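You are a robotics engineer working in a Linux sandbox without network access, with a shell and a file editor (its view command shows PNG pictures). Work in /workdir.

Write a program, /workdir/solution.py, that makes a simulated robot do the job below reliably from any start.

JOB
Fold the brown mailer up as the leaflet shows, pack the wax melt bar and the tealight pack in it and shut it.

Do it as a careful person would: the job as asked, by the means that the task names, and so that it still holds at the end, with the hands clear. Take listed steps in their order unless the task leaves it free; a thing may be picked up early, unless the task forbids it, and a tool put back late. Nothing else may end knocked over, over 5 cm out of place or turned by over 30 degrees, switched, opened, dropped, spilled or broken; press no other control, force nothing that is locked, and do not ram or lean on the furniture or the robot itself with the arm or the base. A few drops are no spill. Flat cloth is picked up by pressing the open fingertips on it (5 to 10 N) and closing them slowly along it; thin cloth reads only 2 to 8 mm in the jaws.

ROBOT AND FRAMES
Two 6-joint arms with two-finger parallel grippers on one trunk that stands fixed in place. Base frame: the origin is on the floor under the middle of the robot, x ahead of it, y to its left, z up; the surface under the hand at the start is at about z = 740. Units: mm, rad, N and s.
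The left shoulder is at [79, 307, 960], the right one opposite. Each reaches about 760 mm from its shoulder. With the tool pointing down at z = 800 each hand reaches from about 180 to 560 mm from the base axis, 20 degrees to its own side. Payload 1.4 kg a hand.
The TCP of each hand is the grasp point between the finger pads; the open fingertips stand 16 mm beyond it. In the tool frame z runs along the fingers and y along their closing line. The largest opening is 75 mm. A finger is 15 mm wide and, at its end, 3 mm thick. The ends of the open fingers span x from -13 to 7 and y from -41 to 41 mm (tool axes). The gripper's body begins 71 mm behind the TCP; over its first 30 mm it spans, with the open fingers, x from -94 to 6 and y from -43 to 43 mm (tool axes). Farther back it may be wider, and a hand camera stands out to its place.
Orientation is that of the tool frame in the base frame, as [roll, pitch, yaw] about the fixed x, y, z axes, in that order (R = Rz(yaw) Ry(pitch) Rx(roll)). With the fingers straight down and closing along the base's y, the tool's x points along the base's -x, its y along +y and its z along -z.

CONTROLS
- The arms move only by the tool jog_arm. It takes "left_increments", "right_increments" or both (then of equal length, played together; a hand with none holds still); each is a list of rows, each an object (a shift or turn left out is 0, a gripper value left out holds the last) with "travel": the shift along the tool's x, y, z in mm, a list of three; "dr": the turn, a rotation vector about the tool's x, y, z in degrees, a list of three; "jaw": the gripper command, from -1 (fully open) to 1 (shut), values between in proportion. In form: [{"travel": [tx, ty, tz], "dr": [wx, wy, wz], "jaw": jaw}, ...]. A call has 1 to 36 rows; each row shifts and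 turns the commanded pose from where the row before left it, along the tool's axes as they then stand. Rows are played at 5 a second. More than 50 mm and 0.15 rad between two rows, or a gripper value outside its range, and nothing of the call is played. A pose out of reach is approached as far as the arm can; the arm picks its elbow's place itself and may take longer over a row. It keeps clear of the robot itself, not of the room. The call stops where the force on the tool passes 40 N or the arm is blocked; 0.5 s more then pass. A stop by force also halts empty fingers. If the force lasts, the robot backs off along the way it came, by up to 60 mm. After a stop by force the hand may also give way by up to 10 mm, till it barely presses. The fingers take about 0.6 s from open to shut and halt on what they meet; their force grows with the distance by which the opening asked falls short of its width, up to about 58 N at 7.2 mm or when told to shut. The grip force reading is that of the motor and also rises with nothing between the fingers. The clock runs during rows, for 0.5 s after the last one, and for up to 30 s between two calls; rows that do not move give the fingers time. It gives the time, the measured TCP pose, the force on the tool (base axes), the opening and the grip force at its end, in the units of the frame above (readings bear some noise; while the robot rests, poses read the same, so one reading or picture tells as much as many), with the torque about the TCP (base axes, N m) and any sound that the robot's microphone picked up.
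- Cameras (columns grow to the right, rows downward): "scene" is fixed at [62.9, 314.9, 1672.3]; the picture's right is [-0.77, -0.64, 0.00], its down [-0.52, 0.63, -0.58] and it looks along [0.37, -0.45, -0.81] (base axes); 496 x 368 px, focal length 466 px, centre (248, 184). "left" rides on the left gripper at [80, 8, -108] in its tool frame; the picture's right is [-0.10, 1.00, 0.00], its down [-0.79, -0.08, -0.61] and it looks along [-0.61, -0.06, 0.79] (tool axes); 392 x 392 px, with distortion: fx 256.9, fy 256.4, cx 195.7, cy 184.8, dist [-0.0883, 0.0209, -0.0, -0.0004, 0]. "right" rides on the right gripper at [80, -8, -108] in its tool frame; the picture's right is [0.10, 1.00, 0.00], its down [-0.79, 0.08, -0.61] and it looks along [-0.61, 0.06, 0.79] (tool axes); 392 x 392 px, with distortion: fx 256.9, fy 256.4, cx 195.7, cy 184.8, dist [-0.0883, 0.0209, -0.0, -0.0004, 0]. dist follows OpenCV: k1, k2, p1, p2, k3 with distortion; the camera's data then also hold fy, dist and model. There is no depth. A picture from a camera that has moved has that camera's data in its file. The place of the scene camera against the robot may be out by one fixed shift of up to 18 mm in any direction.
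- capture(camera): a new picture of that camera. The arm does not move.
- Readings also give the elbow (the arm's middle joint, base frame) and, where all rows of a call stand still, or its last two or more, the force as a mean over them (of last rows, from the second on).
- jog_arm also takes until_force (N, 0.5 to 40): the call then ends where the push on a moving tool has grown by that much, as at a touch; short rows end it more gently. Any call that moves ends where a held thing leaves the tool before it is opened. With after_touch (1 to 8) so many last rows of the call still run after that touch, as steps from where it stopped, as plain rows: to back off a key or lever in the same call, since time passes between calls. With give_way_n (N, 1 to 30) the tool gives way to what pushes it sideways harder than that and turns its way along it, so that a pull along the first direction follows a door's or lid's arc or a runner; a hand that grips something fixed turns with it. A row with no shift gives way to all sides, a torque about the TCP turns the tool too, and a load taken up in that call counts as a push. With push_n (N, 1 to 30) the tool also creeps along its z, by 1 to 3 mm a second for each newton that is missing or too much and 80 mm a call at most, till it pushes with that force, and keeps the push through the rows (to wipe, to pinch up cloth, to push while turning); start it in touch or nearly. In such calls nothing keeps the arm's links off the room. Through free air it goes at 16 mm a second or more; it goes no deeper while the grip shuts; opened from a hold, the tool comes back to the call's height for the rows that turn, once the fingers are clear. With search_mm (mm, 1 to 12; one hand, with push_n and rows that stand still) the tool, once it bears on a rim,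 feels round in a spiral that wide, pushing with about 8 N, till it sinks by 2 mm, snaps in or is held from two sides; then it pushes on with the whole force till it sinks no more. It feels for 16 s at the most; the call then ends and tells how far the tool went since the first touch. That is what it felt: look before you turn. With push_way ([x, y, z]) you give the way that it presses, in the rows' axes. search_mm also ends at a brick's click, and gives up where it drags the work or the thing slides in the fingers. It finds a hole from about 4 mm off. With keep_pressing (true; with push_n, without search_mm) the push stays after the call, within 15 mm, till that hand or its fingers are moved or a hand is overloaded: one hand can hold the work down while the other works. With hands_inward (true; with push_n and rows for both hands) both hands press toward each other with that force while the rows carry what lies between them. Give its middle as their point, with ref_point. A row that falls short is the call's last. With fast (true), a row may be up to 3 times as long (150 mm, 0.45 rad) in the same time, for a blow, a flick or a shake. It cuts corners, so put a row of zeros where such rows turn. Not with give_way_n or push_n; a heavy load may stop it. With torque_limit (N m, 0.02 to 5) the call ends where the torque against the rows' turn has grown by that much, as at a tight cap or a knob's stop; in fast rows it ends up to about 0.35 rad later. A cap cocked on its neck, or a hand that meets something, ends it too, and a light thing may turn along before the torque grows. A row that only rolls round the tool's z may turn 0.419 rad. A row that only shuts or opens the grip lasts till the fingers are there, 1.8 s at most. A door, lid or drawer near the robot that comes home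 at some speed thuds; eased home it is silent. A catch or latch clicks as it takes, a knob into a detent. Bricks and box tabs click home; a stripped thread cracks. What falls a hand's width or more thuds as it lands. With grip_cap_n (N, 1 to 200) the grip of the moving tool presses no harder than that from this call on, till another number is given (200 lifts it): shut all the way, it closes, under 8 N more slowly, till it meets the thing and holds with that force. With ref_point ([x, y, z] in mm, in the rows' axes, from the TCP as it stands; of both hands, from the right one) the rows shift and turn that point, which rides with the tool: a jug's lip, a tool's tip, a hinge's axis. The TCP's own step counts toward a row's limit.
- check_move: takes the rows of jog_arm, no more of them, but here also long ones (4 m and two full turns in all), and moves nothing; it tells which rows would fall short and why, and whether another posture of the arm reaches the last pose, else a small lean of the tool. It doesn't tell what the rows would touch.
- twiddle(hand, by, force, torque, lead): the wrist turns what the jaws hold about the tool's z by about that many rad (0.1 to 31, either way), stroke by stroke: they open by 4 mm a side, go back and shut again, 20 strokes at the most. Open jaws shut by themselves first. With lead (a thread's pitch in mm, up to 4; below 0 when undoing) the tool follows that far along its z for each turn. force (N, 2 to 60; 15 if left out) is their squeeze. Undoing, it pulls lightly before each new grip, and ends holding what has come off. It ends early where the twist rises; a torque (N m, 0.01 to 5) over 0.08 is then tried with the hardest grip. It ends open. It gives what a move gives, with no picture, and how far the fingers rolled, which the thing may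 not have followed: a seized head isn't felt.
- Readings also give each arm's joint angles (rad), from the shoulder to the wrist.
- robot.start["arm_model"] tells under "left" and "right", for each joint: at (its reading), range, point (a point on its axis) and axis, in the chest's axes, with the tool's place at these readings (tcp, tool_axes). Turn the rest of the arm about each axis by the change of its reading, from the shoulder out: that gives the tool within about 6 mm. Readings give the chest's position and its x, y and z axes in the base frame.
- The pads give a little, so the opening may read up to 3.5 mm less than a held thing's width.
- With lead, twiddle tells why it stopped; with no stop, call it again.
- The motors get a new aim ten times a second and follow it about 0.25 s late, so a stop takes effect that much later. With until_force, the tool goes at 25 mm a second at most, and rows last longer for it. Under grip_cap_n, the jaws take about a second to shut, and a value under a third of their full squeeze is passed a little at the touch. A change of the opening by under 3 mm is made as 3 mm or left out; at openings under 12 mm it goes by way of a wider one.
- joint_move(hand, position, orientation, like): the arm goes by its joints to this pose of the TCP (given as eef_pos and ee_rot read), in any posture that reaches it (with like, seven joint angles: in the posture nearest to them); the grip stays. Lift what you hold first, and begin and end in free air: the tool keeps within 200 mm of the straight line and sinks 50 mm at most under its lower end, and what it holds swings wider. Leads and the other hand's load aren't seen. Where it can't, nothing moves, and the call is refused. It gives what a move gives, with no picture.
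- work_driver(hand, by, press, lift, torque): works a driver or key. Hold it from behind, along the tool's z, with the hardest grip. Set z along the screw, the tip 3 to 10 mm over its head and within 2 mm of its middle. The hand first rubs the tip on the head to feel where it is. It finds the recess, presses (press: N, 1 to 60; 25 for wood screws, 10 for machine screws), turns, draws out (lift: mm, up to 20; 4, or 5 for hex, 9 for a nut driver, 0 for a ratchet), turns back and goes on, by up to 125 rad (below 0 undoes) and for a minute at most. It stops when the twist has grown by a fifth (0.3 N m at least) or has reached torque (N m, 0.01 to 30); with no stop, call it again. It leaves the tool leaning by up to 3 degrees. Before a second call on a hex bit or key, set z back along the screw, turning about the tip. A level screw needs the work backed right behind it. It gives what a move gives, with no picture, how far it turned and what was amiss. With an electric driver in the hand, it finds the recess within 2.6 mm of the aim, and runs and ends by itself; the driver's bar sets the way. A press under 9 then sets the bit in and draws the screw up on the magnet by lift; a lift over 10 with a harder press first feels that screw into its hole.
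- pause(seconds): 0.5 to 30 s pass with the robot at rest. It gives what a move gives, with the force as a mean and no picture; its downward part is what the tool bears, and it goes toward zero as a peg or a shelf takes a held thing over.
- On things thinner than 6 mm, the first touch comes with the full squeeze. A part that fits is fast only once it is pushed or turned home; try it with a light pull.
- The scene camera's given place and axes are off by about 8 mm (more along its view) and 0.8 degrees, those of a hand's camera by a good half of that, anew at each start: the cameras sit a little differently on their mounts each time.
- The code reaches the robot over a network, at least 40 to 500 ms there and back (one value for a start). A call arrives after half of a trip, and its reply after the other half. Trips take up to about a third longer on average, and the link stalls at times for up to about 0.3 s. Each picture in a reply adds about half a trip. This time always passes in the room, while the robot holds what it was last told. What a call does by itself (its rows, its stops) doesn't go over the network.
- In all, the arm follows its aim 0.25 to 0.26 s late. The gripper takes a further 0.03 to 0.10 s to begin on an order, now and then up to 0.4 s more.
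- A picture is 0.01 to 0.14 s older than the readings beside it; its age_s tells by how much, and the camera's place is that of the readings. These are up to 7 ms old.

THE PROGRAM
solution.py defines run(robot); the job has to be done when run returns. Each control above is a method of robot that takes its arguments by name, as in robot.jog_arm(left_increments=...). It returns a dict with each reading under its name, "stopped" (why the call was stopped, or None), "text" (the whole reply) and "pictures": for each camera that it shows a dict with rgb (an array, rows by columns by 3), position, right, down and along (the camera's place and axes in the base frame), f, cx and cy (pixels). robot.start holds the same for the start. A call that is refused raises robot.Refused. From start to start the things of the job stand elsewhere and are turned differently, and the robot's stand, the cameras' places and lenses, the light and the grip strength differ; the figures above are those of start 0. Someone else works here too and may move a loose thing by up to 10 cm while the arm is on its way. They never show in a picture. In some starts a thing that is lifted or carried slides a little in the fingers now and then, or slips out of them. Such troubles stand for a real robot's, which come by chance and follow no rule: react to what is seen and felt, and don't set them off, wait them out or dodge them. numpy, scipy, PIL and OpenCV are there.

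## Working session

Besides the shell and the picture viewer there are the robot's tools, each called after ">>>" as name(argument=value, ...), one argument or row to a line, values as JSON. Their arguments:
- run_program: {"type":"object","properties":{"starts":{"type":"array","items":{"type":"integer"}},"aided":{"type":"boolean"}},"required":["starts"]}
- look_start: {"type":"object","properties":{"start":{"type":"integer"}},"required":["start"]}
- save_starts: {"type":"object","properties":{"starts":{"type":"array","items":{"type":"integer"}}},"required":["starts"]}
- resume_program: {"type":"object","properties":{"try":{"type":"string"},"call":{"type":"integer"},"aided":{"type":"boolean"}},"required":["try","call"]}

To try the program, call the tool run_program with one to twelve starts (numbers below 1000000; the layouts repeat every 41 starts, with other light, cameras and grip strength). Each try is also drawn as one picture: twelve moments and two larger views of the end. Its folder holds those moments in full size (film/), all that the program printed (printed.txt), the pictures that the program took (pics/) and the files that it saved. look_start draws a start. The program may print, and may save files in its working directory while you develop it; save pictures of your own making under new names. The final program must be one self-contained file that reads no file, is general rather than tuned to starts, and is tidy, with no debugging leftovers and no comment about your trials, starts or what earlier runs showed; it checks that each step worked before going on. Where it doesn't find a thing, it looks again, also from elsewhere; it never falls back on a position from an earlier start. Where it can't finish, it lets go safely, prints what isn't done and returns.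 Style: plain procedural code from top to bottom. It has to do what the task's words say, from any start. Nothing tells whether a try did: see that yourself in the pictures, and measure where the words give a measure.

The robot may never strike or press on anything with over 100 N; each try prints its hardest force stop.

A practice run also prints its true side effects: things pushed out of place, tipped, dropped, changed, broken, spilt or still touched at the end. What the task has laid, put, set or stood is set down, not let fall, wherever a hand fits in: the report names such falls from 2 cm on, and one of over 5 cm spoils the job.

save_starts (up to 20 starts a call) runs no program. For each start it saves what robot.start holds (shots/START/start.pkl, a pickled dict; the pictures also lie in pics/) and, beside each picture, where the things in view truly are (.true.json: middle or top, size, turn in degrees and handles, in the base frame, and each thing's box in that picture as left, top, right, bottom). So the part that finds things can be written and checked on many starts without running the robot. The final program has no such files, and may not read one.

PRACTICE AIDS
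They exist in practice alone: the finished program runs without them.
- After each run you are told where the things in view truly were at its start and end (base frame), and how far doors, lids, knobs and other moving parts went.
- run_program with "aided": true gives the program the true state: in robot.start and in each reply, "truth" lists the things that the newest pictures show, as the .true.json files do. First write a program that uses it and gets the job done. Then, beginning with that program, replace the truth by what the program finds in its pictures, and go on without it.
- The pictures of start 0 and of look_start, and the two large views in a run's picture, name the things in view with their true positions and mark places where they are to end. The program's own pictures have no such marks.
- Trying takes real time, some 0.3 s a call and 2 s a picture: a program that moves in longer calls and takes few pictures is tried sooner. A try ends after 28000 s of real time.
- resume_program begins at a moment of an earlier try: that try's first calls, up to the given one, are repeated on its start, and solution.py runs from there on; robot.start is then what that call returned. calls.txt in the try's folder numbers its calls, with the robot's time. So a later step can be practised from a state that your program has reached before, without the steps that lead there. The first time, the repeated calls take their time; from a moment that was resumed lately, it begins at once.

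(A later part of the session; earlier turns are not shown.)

```bash
cd /workdir/dev; sed -n 1,330p job.py
```

```text
# ---------------------------------------------------------------- places on the mailer
# The mailer's frame has its origin under the middle of the base, y toward the lid and z up.

def place(point, along, edge, force=(0, 0, 0), opening=None, side="right"):
    """A waypoint given in the mailer's frame; for the left hand x is mirrored."""
    flip = vec(SIGN[side], 1, 1)
    return way(state.box @ tool(flip * point, flip * along, flip * edge), state.box[:3, :3] @ (flip * force), opening)


def where(side):
    return apply(invert(state.box), tip(side)[:3, 3])


def slope(degrees, end=BACK):
    """The direction up a front or back wall that stands at this angle."""
    return vec(0, end * cosd(degrees), sind(degrees))


def on_wall(x, degrees, radius, end):
    return vec(x, end * HALF_DEPTH, 1.5) + radius * slope(degrees, end)


def swung(side, pose, point, axis, degrees):
    """The pose turned about a line of the mailer's frame."""
    flip = vec(SIGN[side], 1, 1)
    hinge = state.box @ frame(origin=flip * point)
    return hinge @ frame(about(flip * axis, SIGN[side] * degrees)) @ invert(hinge) @ pose


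def above(pose, height):
    return frame(origin=(0, 0, height)) @ pose


def both(make):
    return {side: make(side) for side in SIDES}


def hold_down(side, y, elevation, end, force=16):
    """Press the flat card onto the table with shut fingers."""
    point, along = vec(0, y, 3), -slope(elevation, end)
    move(speed=160, **{side: place(point - 70 * along, along, -EX, opening=0)})
    move(rest=1, **{side: way(touch(side, place(point, along, -EX).pose), -force * EZ)})


def ease_off(side):
    """Let the push of a hand die away where it stands."""
    state.arms[side].goal = read_joints(side)
    move(rest=2, **{side: goal(side)})


def back_off(side, distance, opening=None):
    ease_off(side)
    pose = goal(side)
    move(speed=140, options=dict(grip_cap_n=200),
         **{side: [way(pose, opening=opening)] * (1 if opening is None else 3) + [pose @ frame(origin=(0, 0, -distance))]})
    state.arms[side].grip = None
    anchor(side)


def shut(cap, **hands):
    """Shut the fingers with at most this force, and wait till they have met what lies between them."""
    for _ in range(5):
        before = both(opening_of)
        move(rest=4, options=dict(grip_cap_n=cap), **{side: way(pose, opening=0) for side, pose in hands.items()})
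        if all(opening_of(side) < 3 or before[side] - opening_of(side) < 1 for side in hands):
            return


def pinch(grip, cap=200, **hands):
    """Shut the fingers on a wall of the mailer."""
    shut(cap, **{side: point.pose for side, point in hands.items()})
    for side in hands:
        state.arms[side].grip = grip
        if not 1.0 < opening_of(side) < 12:
            print('  opening', opening_of(side))
            raise Trouble(f"the {side} hand missed the {grip}")


def check(name, least):
    if state.angles[name] < least:
        raise Trouble(f"the {name} panel does not stay folded")


def is_placed(target, mm, degrees):
    return np.linalg.norm((target - state.box)[:2, 3]) < mm and abs(wrap(heading(state.box) - heading(target))) < degrees


def free_middle(left, right):
    """The y nearest to the robot's middle that leaves this much room to the items on either side."""
    low, high = state.items["tealight pack"][1, 3] + 60 + right, state.items["wax melt bar"][1, 3] - 50 - left
    return np.clip(np.clip(0, low, high) if low < high else (low + high) / 2, -125, 80)


# ---------------------------------------------------------------- the flat blank, with its lid to the left

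def slide_blank(target):
    """One stroke: both hands press on the flat blank and slide it toward `target`; they go farther, as they slip."""
    middle, press = vec(0, 60, 0), 12
    swing = np.clip(1.35 * wrap(heading(target) - heading(state.box)), -50, 50)
    shift = 1.15 * (apply(target, middle) - apply(state.box, middle))

    def blank(share):
        centre = apply(state.box, middle) + share * shift
        return flat_pose(*centre[:2], heading(state.box) + share * swing) @ frame(origin=-middle)

    def choose_spot(side):
        spots = np.array([(x, y, 3) for x in range(-195, 196, 10) for y in range(-85, 251, 10)
                          if abs(x) <= 55 or abs(y) <= 25], float)
        tracks = np.array([apply(blank(share), spots) for share in (0, 0.5, 1)])
        reach = np.linalg.norm((tracks - state.arms[side].points[0])[..., :2], axis=2)
        awkward = np.maximum(345 - tracks[..., 0], reach - 500).clip(0).max(0)
        outward = -SIGN[side] * (tracks - apply(blank(0.5), middle))[..., 1].mean(0)
        return spots[np.argmax(np.minimum(outward, 170) - 5 * awkward)]

    def hand(side, share, height=0, force=(0, 0, 0)):
        return way(tool(apply(blank(share), grips[side]) + height * EZ, vec(0.15, 0.35 * SIGN[side], -1), -EX), force, 0)

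    grips = both(choose_spot)
    move(speed=200, **both(lambda side: [hand(side, 0, 70), hand(side, 0, 12)]))
    move(speed=35, rest=1, **both(lambda side: hand(side, 0, -4)))
    grips = both(lambda side: apply(invert(blank(0)), tip(side)[:3, 3]))
    paths = both(lambda side: [hand(side, 0, 0, -press * EZ)] * 2)
    for side in SIDES:
        for share in np.linspace(0.25, 1, 4):
            along = unit(apply(blank(share), grips[side]) - apply(blank(share - 0.25), grips[side]))
            paths[side].append(hand(side, share, 0, press * (0.45 * along - EZ)))
    with suppress(Trouble):
        move(speed=150, rest=1, **paths)
    for side in SIDES:
        state.arms[side].goal = read_joints(side)
    move(speed=200, **both(lambda side: [goal(side), goal(side), above(goal(side), 140)]))
    anchor(*SIDES)
    expect(box=blank(0.75), mm=25, degrees=12)


def bring_blank():
    target = flat_pose(WORK_X, free_middle(225, 250) - 75, 3)
    for _ in range(10):
        if is_placed(target, 18, 7) and apply(state.box, FLAP_TIP * EY)[0] < WORK_X + 10:
            return
        slide_blank(target)
        look()
    raise Trouble("the blank does not slide to where both hands reach it")


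def lift_edge(push, top):
    """Push on the tuck flap's edge with one open finger of the left hand and carry it up by friction."""
    gap, lean = 60, 8
    lengths = vec(WALL, LID, FLAP)

    def finger(y, z, degrees, force=(0, 0, 0)):
        return place(vec(0, y, z) + gap / 2 * slope(degrees, FRONT), -slope(90 - degrees), -EX, force, gap)

    def contact():
        return (where("left") - gap / 2 * slope(lean, FRONT))[1:]

    edge = HALF_DEPTH + lengths.sum()
    move(speed=160, left=[finger(edge + 12, max(contact()[1], 40), lean), finger(edge + 11, 20, lean)])
    touch("left", finger(edge + 10, 0, lean).pose, depth=4)
    y, z = contact()
    move(speed=20, rest=1, left=[finger(y, z, lean, (0, -force, -3)) for force in np.linspace(0, 8, 5)])
    move(speed=20, left=finger(contact()[0], z, lean, (0, -push, -2)))
    y, path = contact()[0] - lengths.sum(), []
    for root in np.arange(1.5, top + 0.1, 1.5):
        bends = np.cumsum([root, 1.15 * root, 0.4 * min(root, 16)])
        point = vec(y + lengths @ cosd(bends), z + lengths @ sind(bends))
        path.append(finger(*point, lean + bends[2], -push * slope(bends[2]) + (0.8 + root / 12) * slope(bends[2] + 90)))
    move(speed=60, rest=top // 3, left=path)
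    move(speed=150, left=finger(*point + vec(32, 0), lean + bends[2]))


def lift_lid():
    """Bend the lid up a little, so that a finger can get under it."""
    move(speed=160, right=place(vec(0, -40, 100), -slope(56, FRONT), -EX, opening=0),
         left=place(vec(0, 255, 130), -slope(82), -EX, opening=60))
    look()
    hold_down("right", -6, 56, FRONT)
    for attempt in range(4):
        lift_edge(5 + attempt, 9)
        lift_edge(7.5 + attempt, 21)
        expect(mm=3, degrees=2, back=(4, 4), lid=(4, 4), flap=(2, 3))
        look()
        if corner("flap", (0, FLAP_TIP))[2] > 10:
            return
    raise Trouble("the lid does not come off the table")


def low_finger(point, elevation, end, force):
    """Shut fingers from the front or the back; far beyond the lid the wrist swings in, clear of what stands beside the work."""
    swing = about(EZ, np.interp(point[1], (200, 260), (0, 24)))
    return place(point, -swing @ slope(elevation, end), -swing @ EX, force, 0)


def scoop(radius, degrees, end, force=0.0):
    """Shut fingers that come from behind the lid, at a place measured from the front or back crease."""
    point = vec(0, end * HALF_DEPTH, 1.5) + radius * slope(degrees)
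    return low_finger(point, np.interp(point[2], (5, 40), (42, 35)), BACK, force * slope(degrees + 90))


def reach_under(panel, edge, depth=14):
    """Slip the left fingertips between the table and the raised edge of the lid or its flap."""
    low = np.degrees(np.clip(0.35 * corner(panel, (0, HALF_DEPTH + edge))[2] - 1, 2, 7) / edge)
    move(speed=140, left=[scoop(edge + 55, 20, BACK), scoop(edge + 35, 7, BACK), scoop(edge + 20, low, BACK)])
    move(speed=50, left=scoop(edge - depth, low, BACK))


def bend_wall(side, end, start, peak, hold, beyond=0.0, radius=47):
    """Push a wall or the tuck flap over from outside and keep it there while the crease sets."""
    def finger(degrees, force=0.0):
        point = on_wall(0, degrees, radius, end) - 5 * slope(degrees + 90, end) + beyond * EY
        return low_finger(point, 42 if degrees < 40 else 38, end, force * slope(degrees + 90, end))

    force = peak / 25
    move(speed=70, **{side: [finger(a, force * a / peak) for a in np.linspace(start, peak, 8)]})
    for _ in range(2):
        behind = (goal(side) - tip(side))[:3, 3] @ state.box[:3, :3] @ slope(peak + 90, end)
        force += np.clip(0.25 * behind, -3, 3)
        move(rest=2 * hold, **{side: finger(peak, force)})
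    peek('peak')
    move(speed=80, **{side: [finger(a) for a in np.linspace(peak - 10, 45, 6)]})


def crease_flap():
    if state.angles["flap"] > 50:
        return
    bring_blank()
    lift_lid()
    reach_under("flap", WALL + LID + FLAP, 18)
    back_off("right", 40)
    hold_down("right", 178, 48, FRONT, 14)
    bend_wall("left", BACK, 14, 122, 3, WALL + LID, 42)
    back_off("right", 90)
    back_off("left", 90)
    expect(mm=5, degrees=3, back=(3, 3), lid=(2, 3), flap=(65, 15))
    look()
    check("flap", 50)


def start_front_crease():
    """With the front wall held on the table, swing the rest of the blank up about the front crease."""
    if state.angles["front"] > 18:
        return
    hold_down("right", -78, 50, FRONT)
    reach_under("lid", WALL + LID)
    move(speed=120, rest=8, left=[scoop(radius, degrees, FRONT, 1.5) for radius, degrees in
                                  ((245, 10), (240, 22), (230, 35), (220, 50), (215, 65), (212, 78), (210, 88))])
    peek('peak')
    move(speed=140, left=[scoop(215, 65, FRONT), scoop(225, 45, FRONT), scoop(250, 22, FRONT), scoop(340, 14, FRONT)])
    move(speed=30, right=[goal("right"), place(on_wall(0, 50, 30, FRONT) + 4 * EZ, -slope(60, FRONT), -EX)])
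    move(speed=140, right=[place(vec(0, -85, 85), -slope(60, FRONT), -EX), place(vec(0, -150, 80), -slope(45, FRONT), -EX)],
         left=[place(vec(0, 300, 200), -slope(50), -EX), place(vec(0, 70, 170), -slope(75), -EX)])
    expect(mm=10, degrees=6, tilt=(12, 8), front=(35, 15), back=(3, 5), lid=(3, 4))
    look()
    check("front", 18)


def raise_front_wall():
    """The front wall has to stay nearly upright by itself, or its ears stand too high for the side walls."""
    for peak in (155, 165, 175):
        start_front_crease()
        hold_down("left", 30, 64, BACK)
        move(speed=100, right=[place(vec(0, -135, 20), -slope(42, FRONT), -EX, opening=0),
                               place(vec(0, -100, 8), -slope(42, FRONT), -EX)])
        bend_wall("right", FRONT, 25, peak, 8)
        back_off("left", 150)
        back_off("right", 70)
        expect(mm=6, degrees=4, tilt=(11, 6), front=(83, 8), back=(3, 5), **{side + " front ear": (-6, 6) for side in SIDES})
        look()
        if state.angles["front"] > 80.5:
            return
    check("front", 76)


def raise_back_wall():
    if state.angles["back"] > 45:
        return
    move(speed=160, right=[place(vec(0, -110, 130), -slope(55, FRONT), -EX), place(vec(0, -35, 100), -slope(70, FRONT), -EX)],
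         left=[place(vec(0, 220, 230), -slope(50), -EX), place(vec(0, 300, 130), -slope(35), -EX)])
    hold_down("right", 0, 71, FRONT)
    expect(mm=3, degrees=2, front=(None, 5))
    look()
    reach_under("lid", WALL + LID)
    move(speed=100, left=[scoop(145, degrees, BACK, 1) for degrees in (12, 24, 36, 48)]
         + [scoop(120, 56, BACK, 1.5), scoop(90, 62, BACK, 2), scoop(76, 32, BACK, 1), scoop(50, 50, BACK, 1.5)])
    bend_wall("left", BACK, 60, 108, 3)
    back_off("right", 130)
    move(speed=160, left=[scoop(170, 25, BACK), scoop(260, 40, BACK)])
    expect(mm=8, degrees=5, front=(None, 5), back=(59, 10), lid=(8, 10), flap=(None, 5))
    look()
    check("back", 45)


# ---------------------------------------------------------------- turning the lid away from the robot

def front_pinch(side, radius, lean, opening=None):
    """Fingers astride the front wall, leaning toward their own side."""
    degrees = state.angles["front"]
    along = -cosd(lean) * slope(degrees, FRONT) - sind(lean) * EX
    return place(on_wall(48 if lean else 35, degrees, radius, FRONT), along, EX if lean else -EX, opening=opening, side=side)


def hold_front(side, lean=30):
    if state.arms[side].grip == "front wall":
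        return
    move(speed=150, **{side: [front_pinch(side, 135, lean, 40), front_pinch(side, 95, lean)]})
    look()
    move(speed=70, rest=1, **{side: [front_pinch(side, 75, lean), front_pinch(side, 38, lean)]})
    pinch("front wall", **{side: front_pinch(side, 38, lean)})


def carry_box(side, y, degrees=-90, x=WORK_X):
    """Slide the pinched mailer to another place on the table."""
    target = flat_pose(x, y, degrees)
    if is_placed(target, 12, 5):
        return
    grip = invert(state.box) @ goal(side)
    raised = frame(origin=(0, 0, 3))
    move(speed=90, **{side: [raised @ blend(state.box, target, share) @ grip for share in np.linspace(0, 1, 7)]
                      + [target @ grip]})
    expect(box=target, mm=10, degrees=6, front=(None, 3))


def turn_mailer():
    if heading(state.box) < -50:
        return
    note_items(state.views + [take_view("scene")])
    hold_front("right", 0)
    middle = free_middle(250, 250)
    move(speed=200, left=tool(vec(330, middle + 330, 960), vec(0.2, -0.2, -1), -EX))
```

```bash
cd /workdir/dev; sed -n 330,700p job.py
```

```text
    move(speed=200, left=tool(vec(330, middle + 330, 960), vec(0.2, -0.2, -1), -EX))
    carry_box("right", middle, -62)
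    back_off("right", 70, 40)
    move(speed=200, right=tool(vec(330, middle - 260, 900), vec(0.2, 0.4, -1), -EX))
    look()


# ---------------------------------------------------------------- ears and side walls

def side_finger(side, point, elevation, lean=25, force=(0, 0, 0), gap=0):
    """The inner fingertip of a hand that comes from its own side, leaning away from the lid."""
    down = vec(-cosd(elevation), 0, -sind(elevation))
    middle = vec(*point) + gap / 2 * vec(sind(elevation), 0, -cosd(elevation))
    return place(middle, cosd(lean) * down + sind(lean) * EY, -EY, force, gap, side)


def beside(side):
    return side_finger(side, (190, -80, 150), 42, 10)


def facing_ears(side, end):
    return side_finger(side, (190, -55, 100), 45, 14) if end == FRONT else side_finger(side, (190, -20, 100), 45)


def push_ear(side, end, peak):
    name = "front" if end == FRONT else "back"
    if state.angles[f"{side} {name} ear"] > 68:
        return

    def finger(degrees, radius=36, force=0.0):
        inward = slope(state.angles[name] + 90, end)
        out, ahead = cosd(degrees) * EX + sind(degrees) * inward, cosd(degrees) * inward - sind(degrees) * EX
        point = on_wall(84.9, state.angles[name], 30, end) + radius * out - 5 * ahead
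        return side_finger(side, point, 32, 20 + 10 * end, -force * EX)

    rest = np.clip(state.angles[f"{side} {name} ear"], -20, 0)
    move(speed=150, **{side: [finger(rest - 10, 85), finger(rest - 16, 50), finger(rest - 20)]})
    move(speed=50, rest=30, **{side: [finger(a, force=max(0, a - 30) / 60) for a in np.linspace(rest, peak, 8)]})
    peek('peak')
    move(speed=90, **{side: [finger(a) for a in np.linspace(peak - 15, 50, 4)] + [finger(30, 80), facing_ears(side, end)]})
    expect(mm=4, degrees=3, **{name: (None, 5), f"{side} {name} ear": (83, 15)})
    look()
    check(f"{side} {name} ear", 68)


def fold_ears(side):
    holder = OTHER[side]
    move(speed=150, rest=2, **{holder: way(goal(holder), -14 * EZ), side: facing_ears(side, FRONT)})
    look()
    push_ear(side, FRONT, 143)
    push_ear(side, BACK, 148)


def fold_right_ears():
    hold_front("left")
    carry_box("left", free_middle(250, 250))
    fold_ears("right")
    move(speed=150, right=side_finger("right", (150, -30, 140), 70))


def fold_left_ears():
    hold_front("right")
    if state.arms["left"].grip:
        back_off("left", 90, 40)
    expect(mm=4, degrees=3, front=(None, 5))
    fold_ears("left")


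def raise_side(side):
    """The other hand tips the mailer, so that this one gets under the side wall and can push it up."""
    if state.angles[side + " outer"] > 35:
        return
    holder = OTHER[side]
    held = goal(holder)
    move(speed=120, **{holder: [way(held, -3 * EZ), way(swung(side, held, vec(-88, 0, 0), EY, -9), -3 * EZ)],
                       side: [side_finger(side, (250, 0, 75), 40), side_finger(side, (243, 0, 40), 40)]})
    peek('tipped')
    move(speed=70, **{side: [side_finger(side, (236, 0, 16), 40), side_finger(side, (203, 0, 16), 40)]})
    move(speed=60, **{holder: [way(held), way(held, -14 * EZ)], side: side_finger(side, (195, 0, 30), 38)})
    move(speed=80, **{side: [side_finger(side, (160, 0, 45), 35), side_finger(side, (120, 0, 48), 35)]})
    move(speed=60, rest=10, **{side: side_finger(side, (92, 0, 48), 35, force=-2 * EX)})
    move(speed=100, **{side: [side_finger(side, (130, 0, 40), 35), side_finger(side, (200, 0, 50), 35)]})
    expect(mm=6, degrees=4, front=(None, 5), back=(None, 4),
           **{side + " outer": (50, 15), side + " top": (2, 4), side + " inner": (2, 4)})
    look()
    check(side + " outer", 35)


def raise_left_side():
    hold_front("right")
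    raise_side("left")
    move(speed=150, left=side_finger("left", (290, 0, 110), 45))
    carry_box("right", free_middle(180, 250), x=WORK_X - 20)
    held, angle = goal("right"), state.angles["front"]
    hinge = on_wall(0, 0, 0, FRONT)
    move(speed=40, rest=5, right=way(swung("right", held, hinge, EX, angle - 95), -10 * EZ))
    move(speed=40, right=swung("right", held, hinge, EX, angle - 87))
    back_off("right", 90, 40)
    expect(mm=8, degrees=5, front=(85, 4))
    look()


def ear_pinch(wall, back=0, force=(0, 0, 0), opening=None):
    """The right hand's fingers astride the right back ear."""
    point = on_wall(88, wall, 34, BACK) + 22 * slope(wall + 90) + back * slope(wall + 65)
    return place(point, -slope(wall + 54), -EY, force, opening)


def lid_finger(side, point, lid, elevation, swing=0, gap=0, push=(0, 0, 0)):
    """The front fingertip at (across, up the lid, off its inner face); the hand comes from its own side."""
    axes = np.stack([EX, slope(90 + lid), slope(180 + lid)], 1)
    back = vec(cosd(elevation) * cosd(swing), sind(elevation), cosd(elevation) * sind(swing))
    middle = vec(*point) - gap / 2 * vec(-sind(swing), 0, cosd(swing))
    return place(on_wall(0, 90, WALL, BACK) + axes @ middle, -axes @ back, -axes[:, 1], axes @ push, gap, side)


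def wing_pinch(side, wing, radius=30, gap=0, lid=None):
    """Fingers astride a wing of the lid that stands at this angle."""
    swing = max(wing, 16)
    point = (vec(77 + radius * cosd(wing), 50 + 0.3 * (radius - 30), radius * sind(wing))
             + gap / 2 * vec(-sind(swing), 0, cosd(swing)))
    return lid_finger(side, point, state.angles["back"] - 90 + state.angles["lid"] if lid is None else lid, 14, swing, gap)


def at_wing(side, radius):
    return wing_pinch(side, state.angles[side + " lid wing"], radius, 56)


def bend_lid_back():
    """The left hand twists the lid back by its wing, out of the way of the hands."""
    if state.angles["lid"] < -24:
        return
    move(speed=150, left=[at_wing("left", 125), at_wing("left", 90)])
    look()
    move(speed=80, left=[at_wing("left", 70), at_wing("left", 24)])
    pinch("wing", left=wing_pinch("left", 16, 24))
    move(speed=70, rest=10, left=[wing_pinch("left", 30, 24, lid=a) for a in np.linspace(state.angles["lid"], -70, 6)])
    peek('lid back')
    move(speed=90, left=[wing_pinch("left", 22, 24, lid=a) for a in (-55, -40)])
    back_off("left", 80, 40)
    move(speed=150, left=[side_finger("left", (240, 0, 120), 35), side_finger("left", (205, 0, 55), 35)])
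    expect(mm=6, degrees=4, back=(85, 6), lid=(-36, 8), **{"left lid wing": (15, 8)})
    look()
    if state.angles["lid"] > -24:
        raise Trouble("the lid does not stay bent back")


def square_back_wall():
    """The right hand takes the back wall by its ear and holds it upright."""
    wall = state.angles["back"]
    move(speed=150, right=[ear_pinch(wall, 110, opening=40), ear_pinch(wall, 60)])
    look()
    wall = state.angles["back"]
    move(speed=60, rest=1, right=[ear_pinch(wall, 45), ear_pinch(wall)])
    pinch("back ear", right=ear_pinch(wall))
    command = 88
    move(speed=50, rest=2, right=[ear_pinch(a, 0, -3 * k * EZ) for k, a in enumerate(np.linspace(wall, command, 5))])
    expect(mm=6, degrees=4, tilt=(1, 3), back=(87, 8), **{"right back ear": (88, 4)})
    look()
    check("back", 75)
    bend_lid_back()
    move(speed=150, left=side_finger("left", (205, 0, 55), 35))
    for _ in range(4):
        if abs(state.angles["back"] - 87.5) < 3.5:
            return
        command += np.clip(0.8 * (87.5 - state.angles["back"]), -8, 8)
        move(speed=50, rest=2, right=ear_pinch(command, 0, -12 * EZ))
        expect(mm=4, degrees=3, back=(87.5, 5))
        look()
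    raise Trouble("the back wall cannot be held upright")


def straddle(side, inner, outer, down=0):
    """Open fingers with their tips at two places (x, z) of the side wall's cross-section."""
    across = vec(*outer) - inner
    elevation = 90 + np.degrees(np.arctan2(across[1], across[0]))
    return side_finger(side, (inner[0], -4, inner[1]), elevation, 25, -down * EZ, np.linalg.norm(across))


def astride(side, z, gap, down=0):
    return side_finger(side, (85 - gap / 2, -4, z), 90, 25, -down * EZ, gap)


def roll_side(side):
    """One finger keeps the outer wall upright while the other rolls the inner wall over the ears."""
    move(speed=70, **{side: [side_finger(side, (130, 0, 48), 35), side_finger(side, (102, 0, 48), 35)]})
    move(speed=80, **{side: [side_finger(side, (108, 0, 70), 35, gap=20), side_finger(side, (112, 0, 100), 35, gap=60),
                             straddle(side, (60, 106), (102, 44))]})
    move(speed=50, **{side: straddle(side, (36, 70), (96, 38), 1)})
    move(speed=40, **{side: [straddle(side, (38, 42), (93, 28), 2), straddle(side, (50, 22), (92, 17), 2),
                             straddle(side, (58, 14), (91, 13))]})
    peek('rolled')


def seat_side(side, clicks):
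    """Squeeze the double wall and rock it, so that the tab sweeps across its slot. Gives the x of the wall's middle."""
    move(speed=30, rest=5, options=dict(grip_cap_n=200), **{side: astride(side, 17, 0)})
    ease_off(side)
    grip, pivot = goal(side), vec(abs(where(side)[0]), 0, 45)

    def rocked(degrees, down=0, gap=0):
        return way(swung(side, grip, pivot, EY, degrees), -down * EZ, gap)

    for down in (0, 13, 16):
        if state.clicks == clicks:
            move(rest=1, **{side: rocked(0, gap=14)})
            move(rest=5, options=dict(grip_cap_n=10), **{side: rocked(6)})
            move(speed=4, rest=2, **{side: [rocked(6, down), rocked(-1, down)]})
            move(rest=1, **{side: rocked(0)})
            peek('rocked %d' % down)
    move(rest=1, options=dict(grip_cap_n=200), **{side: astride(side, 24, 28)})
    return pivot[0]


def press_side(side, middle, clicks):
    """Press on the inner edge of the double wall's top, so that the tab goes all the way into its slot."""
    def finger(x, z, down=0):
        return side_finger(side, (x, -4, z), 90, 25, -down * EZ)

    move(speed=100, **{side: astride(side, 85, 28)})
    for x in middle - vec(2.5, 5.5, 0):
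        move(speed=60, rest=2, **{side: [finger(x, 85), finger(x, 74)]})
        move(speed=20, rest=4, **{side: [finger(x, 64), finger(x, 62, 9), finger(x, 60, 18)]})
        show(side, 'pressed')
        move(speed=80, **{side: [finger(x, 64), finger(x, 85)]})
        if state.clicks > clicks:
            break
    move(speed=60, **{side: astride(side, 85, 28)})


def close_side(side):
    parts = {"outer": (89.6, 1), "top": (87, 5), "inner": (92, 5), "front ear": (89.5, 1), "back ear": (89.5, 1)}
    parts = {f"{side} {part}": angle for part, angle in parts.items()}
    clicks = state.clicks
    try:
        roll_side(side)
        press_side(side, seat_side(side, clicks), clicks)
    finally:
        expect(mm=5, degrees=3, front=(88, 3), back=(88, 3), **parts)
        if state.clicks > clicks:
            state.locked |= {"front", "back", *parts}
    if state.clicks == clicks:
        raise Trouble(f"the {side} side wall does not click home")


def close_left_side():
    if "left outer" not in state.locked:
        square_back_wall()
        close_side("left")


def hold_side(side):
    """Take the mailer by a finished side wall."""
    if not state.arms[OTHER[side]].grip:
        move(speed=150, **{side: astride(side, 110, 36)})
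        look()
    move(speed=70, **{side: astride(side, 30, 28)})
    pinch("side wall", **{side: astride(side, 30, 0)})


def close_right_side():
    if "right outer" in state.locked:
        return
    hold_side("left")
    if state.arms["right"].grip:
        back_off("right", 90, 40)
    fly(right=side_finger("right", (200, -30, 140), 50))
    carry_box("left", free_middle(180, 250))
    move(rest=1, left=way(goal("left"), -12 * EZ))
    look()
    raise_side("right")
    close_side("right")
    move(speed=120, right=[astride("right", 100, 30), beside("right")])
    ease_off("left")
    centre_box()


def centre_box():
    """Bring the open box to where both hands reach all of it."""
    y = free_middle(180, 180)
    if not is_placed(flat_pose(WORK_X, y, -90), 20, 7):
        if not state.arms["left"].grip:
            hold_side("left")
        carry_box("left", y)
    if state.arms["left"].grip:
        back_off("left", 80, 34)
        fly(left=beside("left"))
        look()


# ---------------------------------------------------------------- packing

def leaning(pose):
    """The grip on an item: a little off its middle, and leaning the way of the camera."""
    return pose @ frame(about(EY, -14), (10, 0, 0))


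def grasp_of(side, item):
    """Of the two ways to take an item across its width, the one with the camera on the outer side if the wrist allows."""
    outward = item[:3, 0] * np.sign(-SIGN[side] * item[1, 0] + 1e-9)
    choices = [tool(item[:3, 3] + 7 * EZ, -EZ, way_round * outward) for way_round in (1, -1)]
    return choices[int(abs(posture(side, choices[0])[0][5]) > 1.8)]


def locate(side, name):
    """Look down on an item until it shows clearly under the hand, else look along the table. Gives the grasp for it."""
    places = [flat_pose(x, -SIGN[side] * y, 90) for y in (330, 450, 210) for x in (440, 330)]
    guess = state.items[name]
    for _ in range(10):
        grasp = grasp_of(side, guess)
        fly(**{side: way(above(grasp, 125), opening=72)})
        score, found = find_item(take_view(side), name)
        if score > 0.75:
            state.items[name], swing = found, wrap(2 * (heading(found) - heading(guess))) / 2
            if np.linalg.norm((found - guess)[:2, 3]) < 30 and abs(swing) < 12:
                return frame(about(EZ, swing) @ grasp[:3, :3], found[:3, 3] + 7 * EZ)
        elif score < 0.4:
            score, found = find_item(take_view("scene"), name)
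            if score < 0.62 or np.linalg.norm((found - guess)[:2, 3]) < 30:
                found, places = places[0], places[1:] + places[:1]
        guess = found
    raise Trouble(f"the {name} is not to be found")


def in_box(side, x, y, height):
    """The grip on an item whose underside is at this place in the mailer."""
    return leaning(place(vec(SIGN[side] * x, y, height + 7), -EZ, EX, side=side).pose)


def find_packed(side, name, floor):
    """Look into the mailer from above. Gives the item's place in it, or None."""
    fly(**{side: place(vec(15, 0, 120), -EZ, EX, opening=72, side=side)})
    look()
    score, found = find_item(state.views[SIDES.index(side)], name, floor + ITEMS[name][2] / 2)
    offset = (invert(state.box) @ found)[:2, 3] if score > 0.4 else vec(99, 99)
    report_packed(name, score, offset)
    return offset if (abs(offset) < (60, 35)).all() else None


def check_grip(side, name):
    state.arms[side].grip = name if 34 < opening_of(side) < 48 else None
    if not state.arms[side].grip:
        raise Trouble(f"the {name} is not between the fingers")


def pick_up(side, name):
    grasp = leaning(locate(side, name))
    report_item(name)
    move(speed=100, rest=1, **{side: [above(grasp, 50), grasp]})
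    shut(14, **{side: grasp})
    check_grip(side, name)
    state.tried.add(name)
    move(speed=130, **{side: above(grasp, 90)})
    check_grip(side, name)


def slip_of(side, name):
    """By how much the held item has slid along the mailer's width beyond what the walls allow."""
    middle = (tip(side) @ invert(leaning(np.eye(4))))[:3, 3]
    score, found = find_item(state.views[SIDES.index(side)], name, middle[2] - TABLE_Z - 9)
    slip = np.clip((found[:3, 3] - middle) @ state.box[:3, 0], -45, 45) if score > 0.55 else 0.0
    room = 68 - ITEMS[name][0] / 2
    print('  slip', round(score, 2), round(slip, 1))
    return slip - np.clip(slip, -room, room)


def set_down(side, name, x, floor):
    move(speed=60, rest=1, **{side: in_box(side, x, 0, floor - 1)})
    check_grip(side, name)
    show(side, 'down')
    move(rest=2, **{side: way(goal(side), opening=52)})
```

```bash
cd /workdir/dev; sed -n 700,1029p job.py
```

```text
    move(rest=2, **{side: way(goal(side), opening=52)})
    state.arms[side].grip = None
    move(speed=100, options=dict(grip_cap_n=200), **{side: in_box(side, x, 0, 90)})


def carry_in(side, name, floor):
    fly(speed=160, **{side: in_box(side, 190 * SIGN[side], 0, 95)})
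    check_grip(side, name)
    move(speed=120, **{side: in_box(side, 30 * SIGN[side], 0, 95)})
    look()
    check_grip(side, name)
    x = -slip_of(side, name)
    move(speed=60, **{side: [in_box(side, x, 0, 85), in_box(side, x, 0, 65)]})
    set_down(side, name, x, floor)


def shift_packed(side, name, floor, offset, x):
    """Take an item again where it lies in the mailer, and set it down at x."""
    start = np.clip(offset, (-35, -6), (35, 6))
    move(speed=80, rest=1, **{side: [way(in_box(side, *start, 90), opening=58), in_box(side, *start, 65),
                                     in_box(side, *start, floor + 1)]})
    shut(14, **{side: goal(side)})
    check_grip(side, name)
    x += start[0] - offset[0]
    move(speed=40, **{side: [in_box(side, *start, floor + 8), in_box(side, x, 0, floor + 8)]})
    set_down(side, name, x, floor)


def pack(side, name, floor, middle, slack):
    """Lay an item in the middle of the mailer, so that the lid's wings pass on both sides of it."""
    if state.arms[side].grip != name and (name not in state.tried or find_packed(side, name, floor) is None):
        pick_up(side, name)
    if state.arms[side].grip == name:
        carry_in(side, name, floor)
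    for _ in range(6):
        offset = find_packed(side, name, floor)
        if offset is None:
            break
        if abs(offset[0] - middle) < slack:
            return fly(**{side: beside(side)})
        shift_packed(side, name, floor, offset, middle)
    raise Trouble(f"the {name} does not lie in the middle of the mailer")


def pack_wax():
    pack("left", "wax melt bar", 3, 3, 8)


def pack_tealights():
    pack("right", "tealight pack", 21, 4, 3)


# ---------------------------------------------------------------- wings, tuck flap and lid

SHUT, TUCKED, SPRUNG = {"lid": 91, "flap": 88}, {"lid": 78, "flap": 99}, {"lid": 44, "flap": 68}


def wing_corner(side, x, off, gap=50, force=0, swing=6):
    """The front fingertip on the wing's outer face, the other one behind the lid."""
    return lid_finger(side, (x, 42 + 0.35 * (x - 56), off), state.angles["lid"], 21, swing, gap, -force * EX)


def expect_wing(side, angle, doubt):
    expect(mm=4, degrees=2, lid=(None, 3), **{side + " lid wing": (angle, doubt)})


def crease_wings():
    """Each hand pinches a wing; they turn them in one after the other, as the arms would meet otherwise."""
    fly(**both(lambda side: at_wing(side, 110)))
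    move(speed=100, **both(lambda side: at_wing(side, 85)))
    look()
    move(speed=70, **both(lambda side: [at_wing(side, 70), at_wing(side, 30)]))
    pinch("wing", 12, **both(lambda side: at_wing(side, 30)))
    expect(box=flat_pose(WORK_X, np.clip(state.box[1, 3], -50, 50), -90), mm=6, degrees=3)
    for left, right in (((45,) * 6, (45, 60, 75, 90, 102, 112)),
                        ((45, 50, 60, 75, 90, 102, 112), (98, 84, 70, 58, 52, 52, 52)),
                        ((100,), (58,))):
        move(speed=100, rest=2, left=[wing_pinch("left", a) for a in left], right=[wing_pinch("right", a) for a in right])
    expect_wing("left", 100, 5)


def leave_wing(side):
    move(speed=110, options=dict(grip_cap_n=200),
         **{side: [wing_pinch(side, 58, gap=30)] * 3
            + [wing_pinch(side, 56, 85, 30), wing_pinch(side, 30, 90, 50), wing_corner(side, 140, 29)]})
    expect_wing(side, 57, 6)


def clamp_wings(*sides):
    """Push wings in from outside and clamp them nearly flat on the lid; a hand that has none to push holds against that."""
    def stage(speed, *stages, rest=0):
        holders = {side: [way(goal(side), -force * SIGN[side] * state.box[:3, 0]) for *_, force, _ in stages] for side in SIDES}
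        move(speed=speed, rest=rest, **holders | {side: [wing_corner(side, *values) for values in stages] for side in sides})

    look()
    stage(50, (125, 30, 50, 0, 6), (100, 30, 50, 0, 6), (86, 30, 50, 1, 6), (76, 30, 50, 2, 6), (67, 30, 50, 2.5, 6))
    stage(35, (58, 28, 38, 2, 4), (52, 18, 25, 1, 2))
    stage(20, (52, 13, 14, 0, 0), rest=8)
    peek('clamped')
    for side in sides:
        state.arms[side].grip = "wing"
        expect_wing(side, 159, 5)


def release_wing(side):
    """Slide outward before opening wide, or the wing wedges between the pads as it springs back."""
    move(speed=30, options=dict(grip_cap_n=200),
         **{side: [wing_corner(side, 52, 15, 20)] * 3 + [wing_corner(side, 64, 18, 24), wing_corner(side, 82, 22, 32)]})
    move(speed=100, **{side: wing_corner(side, 140, 29)})
    state.arms[side].grip = None
    expect_wing(side, 98, 7)
    look()
    check(side + " lid wing", 80)


def bend_lid_forward():
    """The left hand turns the clamped lid over the box, so that it stays leaning forward."""
    pinch("wing", 20, left=way(goal("left")))
    held, lid = goal("left"), state.angles["lid"]
    move(speed=90, rest=12, left=[swung("left", held, on_lid(0, 0), EX, a - lid) for a in np.linspace(lid, 62, 8)])
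    peek('forward')
    target = flat_pose(WORK_X - 10, np.clip(state.box[1, 3], -40, 40), -90)
    move(speed=70, left=[blend(state.box, target, share) @ invert(state.box) @ swung("left", held, on_lid(0, 0), EX, a - lid)
                         for a, share in ((44, 0.3), (26, 1))])
    expect(box=target, mm=10, degrees=4, lid=(26, 5), flap=(None, 4))


def fold_wings():
    """A wing that has been pressed flat stays past upright, and so goes inside the side wall."""
    if state.angles["lid"] > 10:
        return
    look()
    centre_box()
    if min(state.angles[side + " lid wing"] for side in SIDES) < 80:
        crease_wings()
        leave_wing("right")
        clamp_wings("right")
        move(speed=100, left=[wing_pinch("left", a) for a in (84, 70, 58)])
        leave_wing("left")
        clamp_wings("left")
    else:
        fly(**both(lambda side: wing_corner(side, 150, 30)))
        clamp_wings(*SIDES)
    release_wing("right")
    move(speed=150, right=lid_finger("right", (190, 100, 50), state.angles["lid"], 30, 12))
    bend_lid_forward()
    release_wing("left")


def on_lid(lid, up, off=0.0):
    return on_wall(0, 90, WALL, BACK) + up * slope(90 + lid) + off * slope(lid)


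def backstop(behind, away=0, force=0):
    """The left fingertips behind the back wall."""
    return place(vec(0, 59 + behind, 44) + away * vec(0.75, 0.15, 0.6), -vec(0.75, 0.3, 0.6), -EY, -force * EY, 0, "left")


def fingers_across(front, rear, force):
    """The right hand's open fingers, one behind the other, with their tips at these points."""
    down = np.cross(unit(rear - front), EX)
    return place((front + rear) / 2 - 3 * down, cosd(30) * down - sind(30) * EX, EX, force, np.linalg.norm(rear - front) + 2)


def over_ridge(lid, flap, height=0, push=0, down=0, radius=38):
    """One fingertip on the tuck flap and the other on the lid; the push points at the lid's crease."""
    front = on_lid(lid, LID) + radius * slope(90 + lid + flap) + 1.5 * slope(lid + flap)
    behind = np.sqrt(48 ** 2 - (radius * sind(flap)) ** 2) - radius * cosd(flap)
    return fingers_across(front + height * EZ, on_lid(lid, LID - behind, 1.5) + height * EZ,
                          push * unit(on_lid(0, 0) - front) - down * EZ)


def over_lid(lid, up, off=1.5, force=0):
    """The rear fingertip on the lid, the front one out beyond the flap."""
    return fingers_across(on_lid(lid, up, off) + vec(0, -62, 6), on_lid(lid, up, off), -force * EZ)


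def back_box():
    """Set the left fingertips against the back wall, so that the box cannot slide away."""
    nearer = np.clip(state.box[0, 3] - WORK_X + 4, 4, 30)
    move(speed=70, left=[backstop(0, 100), backstop(14), backstop(-nearer)])
    expect(box=state.box @ frame(origin=-nearer * EY), mm=5, degrees=3)
    move(speed=70, right=over_ridge(state.angles["lid"], state.angles["flap"], 25))
    look()


def squeeze_flap():
    """Bend the tuck flap in so far that its edge passes behind the front wall. Gives the push that this takes."""
    lid, flap, push, held = state.angles["lid"], state.angles["flap"], 3.0, goal("left")
    move(speed=40, right=over_ridge(lid, flap))
    shares = np.linspace(0.2, 1, 5)
    for enough in (112, 108, 106, 104):
        move(speed=40, rest=3, left=[way(held, -0.6 * push * share * state.box[:3, 1]) for share in shares],
             right=[over_ridge(lid + (42 - lid) * np.sqrt(share), flap + (115 - flap) * share, 0, push * share)
                    for share in shares])
        expect(mm=2, degrees=1, lid=(44, 6), flap=(108, 12))
        look()
        show('right'); show('left')
        if state.angles["flap"] > enough:
            return push
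        push, shares = push + min(0.16 * (117 - state.angles["flap"]), 2), [1]
    raise Trouble("the tuck flap does not bend in")


def tuck_flap():
    """Bring the lid down with the flap squeezed in; once that is well behind the front wall, its friction holds the lid."""
    push = squeeze_flap()
    path = (50, 58, 65, 70)
    for down in (2.5, 5, 7):
        move(speed=30, rest=2, right=[over_ridge(lid, 115, 0, push, down * (lid - 42) / 28) for lid in path])
        expect(mm=3, degrees=2, lid=(68, 6), flap=(112, 6))
        look()
        show('right'); show('left')
        path = path[-1:]
        if state.angles["lid"] > 66:
            break
    move(speed=40, left=goal("left"), rest=2,
         right=[over_ridge(75, 104, 0, 0, down + 1, 25), over_lid(80, 56, force=6), over_lid(83, 58, force=9)])
    peek('tucked')
    move(speed=80, right=over_lid(78, 60, 45))
    expect(mm=6, degrees=3, lid=(84, 7), flap=(94, 6))
    look(TUCKED, SPRUNG)
    check("lid", 60)


def look_at_lid():
    fly(left=backstop(-85, 170), right=lid_finger("right", (190, 100, 50), 0, 30, 12))
    look(SHUT, TUCKED, SPRUNG)


def press_lid():
    move(speed=60, right=[over_lid(state.angles["lid"], 82, 20), over_lid(state.angles["lid"], 82)])
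    move(speed=40, rest=15, right=[over_lid(85, 82, force=4), over_lid(91, 82, force=9)])
    peek('pressed')
    move(speed=60, right=[over_lid(90, 82, 4), over_lid(90, 82, 90)])
    expect(mm=6, degrees=3, lid=(91, 4), flap=(88, 4))


def shut_lid():
    """A lid that stays far down has its flap behind the front wall."""
    look_at_lid()
    fly(right=over_ridge(state.angles["lid"], state.angles["flap"], 60))
    look()
    if state.angles["lid"] < 60:
        back_box()
        tuck_flap()
        move(speed=80, left=[backstop(12), backstop(0, 100)])
    press_lid()
    look_at_lid()
    check("lid", 85)


# ---------------------------------------------------------------- the whole job

def overlook(y=170):
    fly(**both(lambda side: way(tool(vec(320, -SIGN[side] * y, 950), -EZ, -EX), opening=75)))


def calibrate():
    """Learn how the hands' cameras sit."""
    note_items([take_view(camera, picture) for camera, picture in state.robot.start["pictures"].items()])
    clearness = dict.fromkeys(SIDES, 0.0)
    for y in (170, 300, 420):
        overlook(y)
        for side in SIDES:
            score, mount = find_mount(side, take_view(side).picture)
            print('  mount', side, round(score, 2))
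            if score > clearness[side]:
                clearness[side], state.arms[side].mount = score, mount
        if min(clearness.values()) > 0.8:
            return


def survey():
    """Find the blank and the items."""
    for y in (170, 300, 420):
        overlook(y)
        views = [take_view(camera) for camera in ("scene", *SIDES)]
        found = search(views, state.belief)
        if quality(found) > SURE:
            settle(views, found)
        note_items(views)
        if state.views and len(state.items) == len(ITEMS):
            return
    raise Trouble("the blank and both items are not to be found")


def withdraw(side):
    """Let go of the mailer and draw the hand back the way it points, as far as the trunk allows, then up."""
    arm, pose = state.arms[side], goal(side)
    if pose[2, 3] > TABLE_Z + 190:
        return
    if arm.grip not in ITEMS:
        room = (apply(pose, (0, 0, -200))[0] - 190) / max(pose[0, 2], 0.1)
        with suppress(Trouble):
            back_off(side, np.clip(room, 40, 130), np.clip(opening_of(side) + 14, 36, 75) if opening_of(side) > 1 else None)
        pose, arm.grip = goal(side), None
    point = np.maximum(pose[:3, 3] - 40 * SIGN[side] * EY * (arm.grip is None), (330, -600, TABLE_Z + 200))
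    with suppress(Trouble):
        move(speed=140, **{side: frame(pose[:3, :3], point)})


def stand_clear():
    for side in sorted(SIDES, key=lambda side: state.arms[side].grip is not None):
        withdraw(side)
    for side in SIDES:
        if state.arms[side].grip not in ITEMS:
            move(options=dict(grip_cap_n=200), **{side: goal(side)})
            fly(**{side: way(tool(vec(320, -SIGN[side] * 200, 950), -EZ, -EX), opening=75)})


def recover():
    """After a mishap: take the hands away and see how things stand."""
    stand_clear()
    expect(tilt=(state.belief.mean[TILT], 3), **{name: (0.6 * angle, 8) for name, angle in state.angles.items() if angle > 120})
    if state.views:
        look_anew()


def put_back(side):
    """Set a held item down where it was taken."""
    grasp = leaning(grasp_of(side, state.items[state.arms[side].grip]))
    fly(speed=160, **{side: above(grasp, 90)})
    move(speed=80, rest=1, **{side: grasp})
    move(rest=3, **{side: way(grasp, opening=60)})
    state.arms[side].grip = None


STEPS = [calibrate, survey, crease_flap, start_front_crease, raise_front_wall, raise_back_wall, turn_mailer, fold_right_ears,
         fold_left_ears, raise_left_side, close_left_side, close_right_side, pack_wax, pack_tealights, fold_wings, shut_lid]
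```

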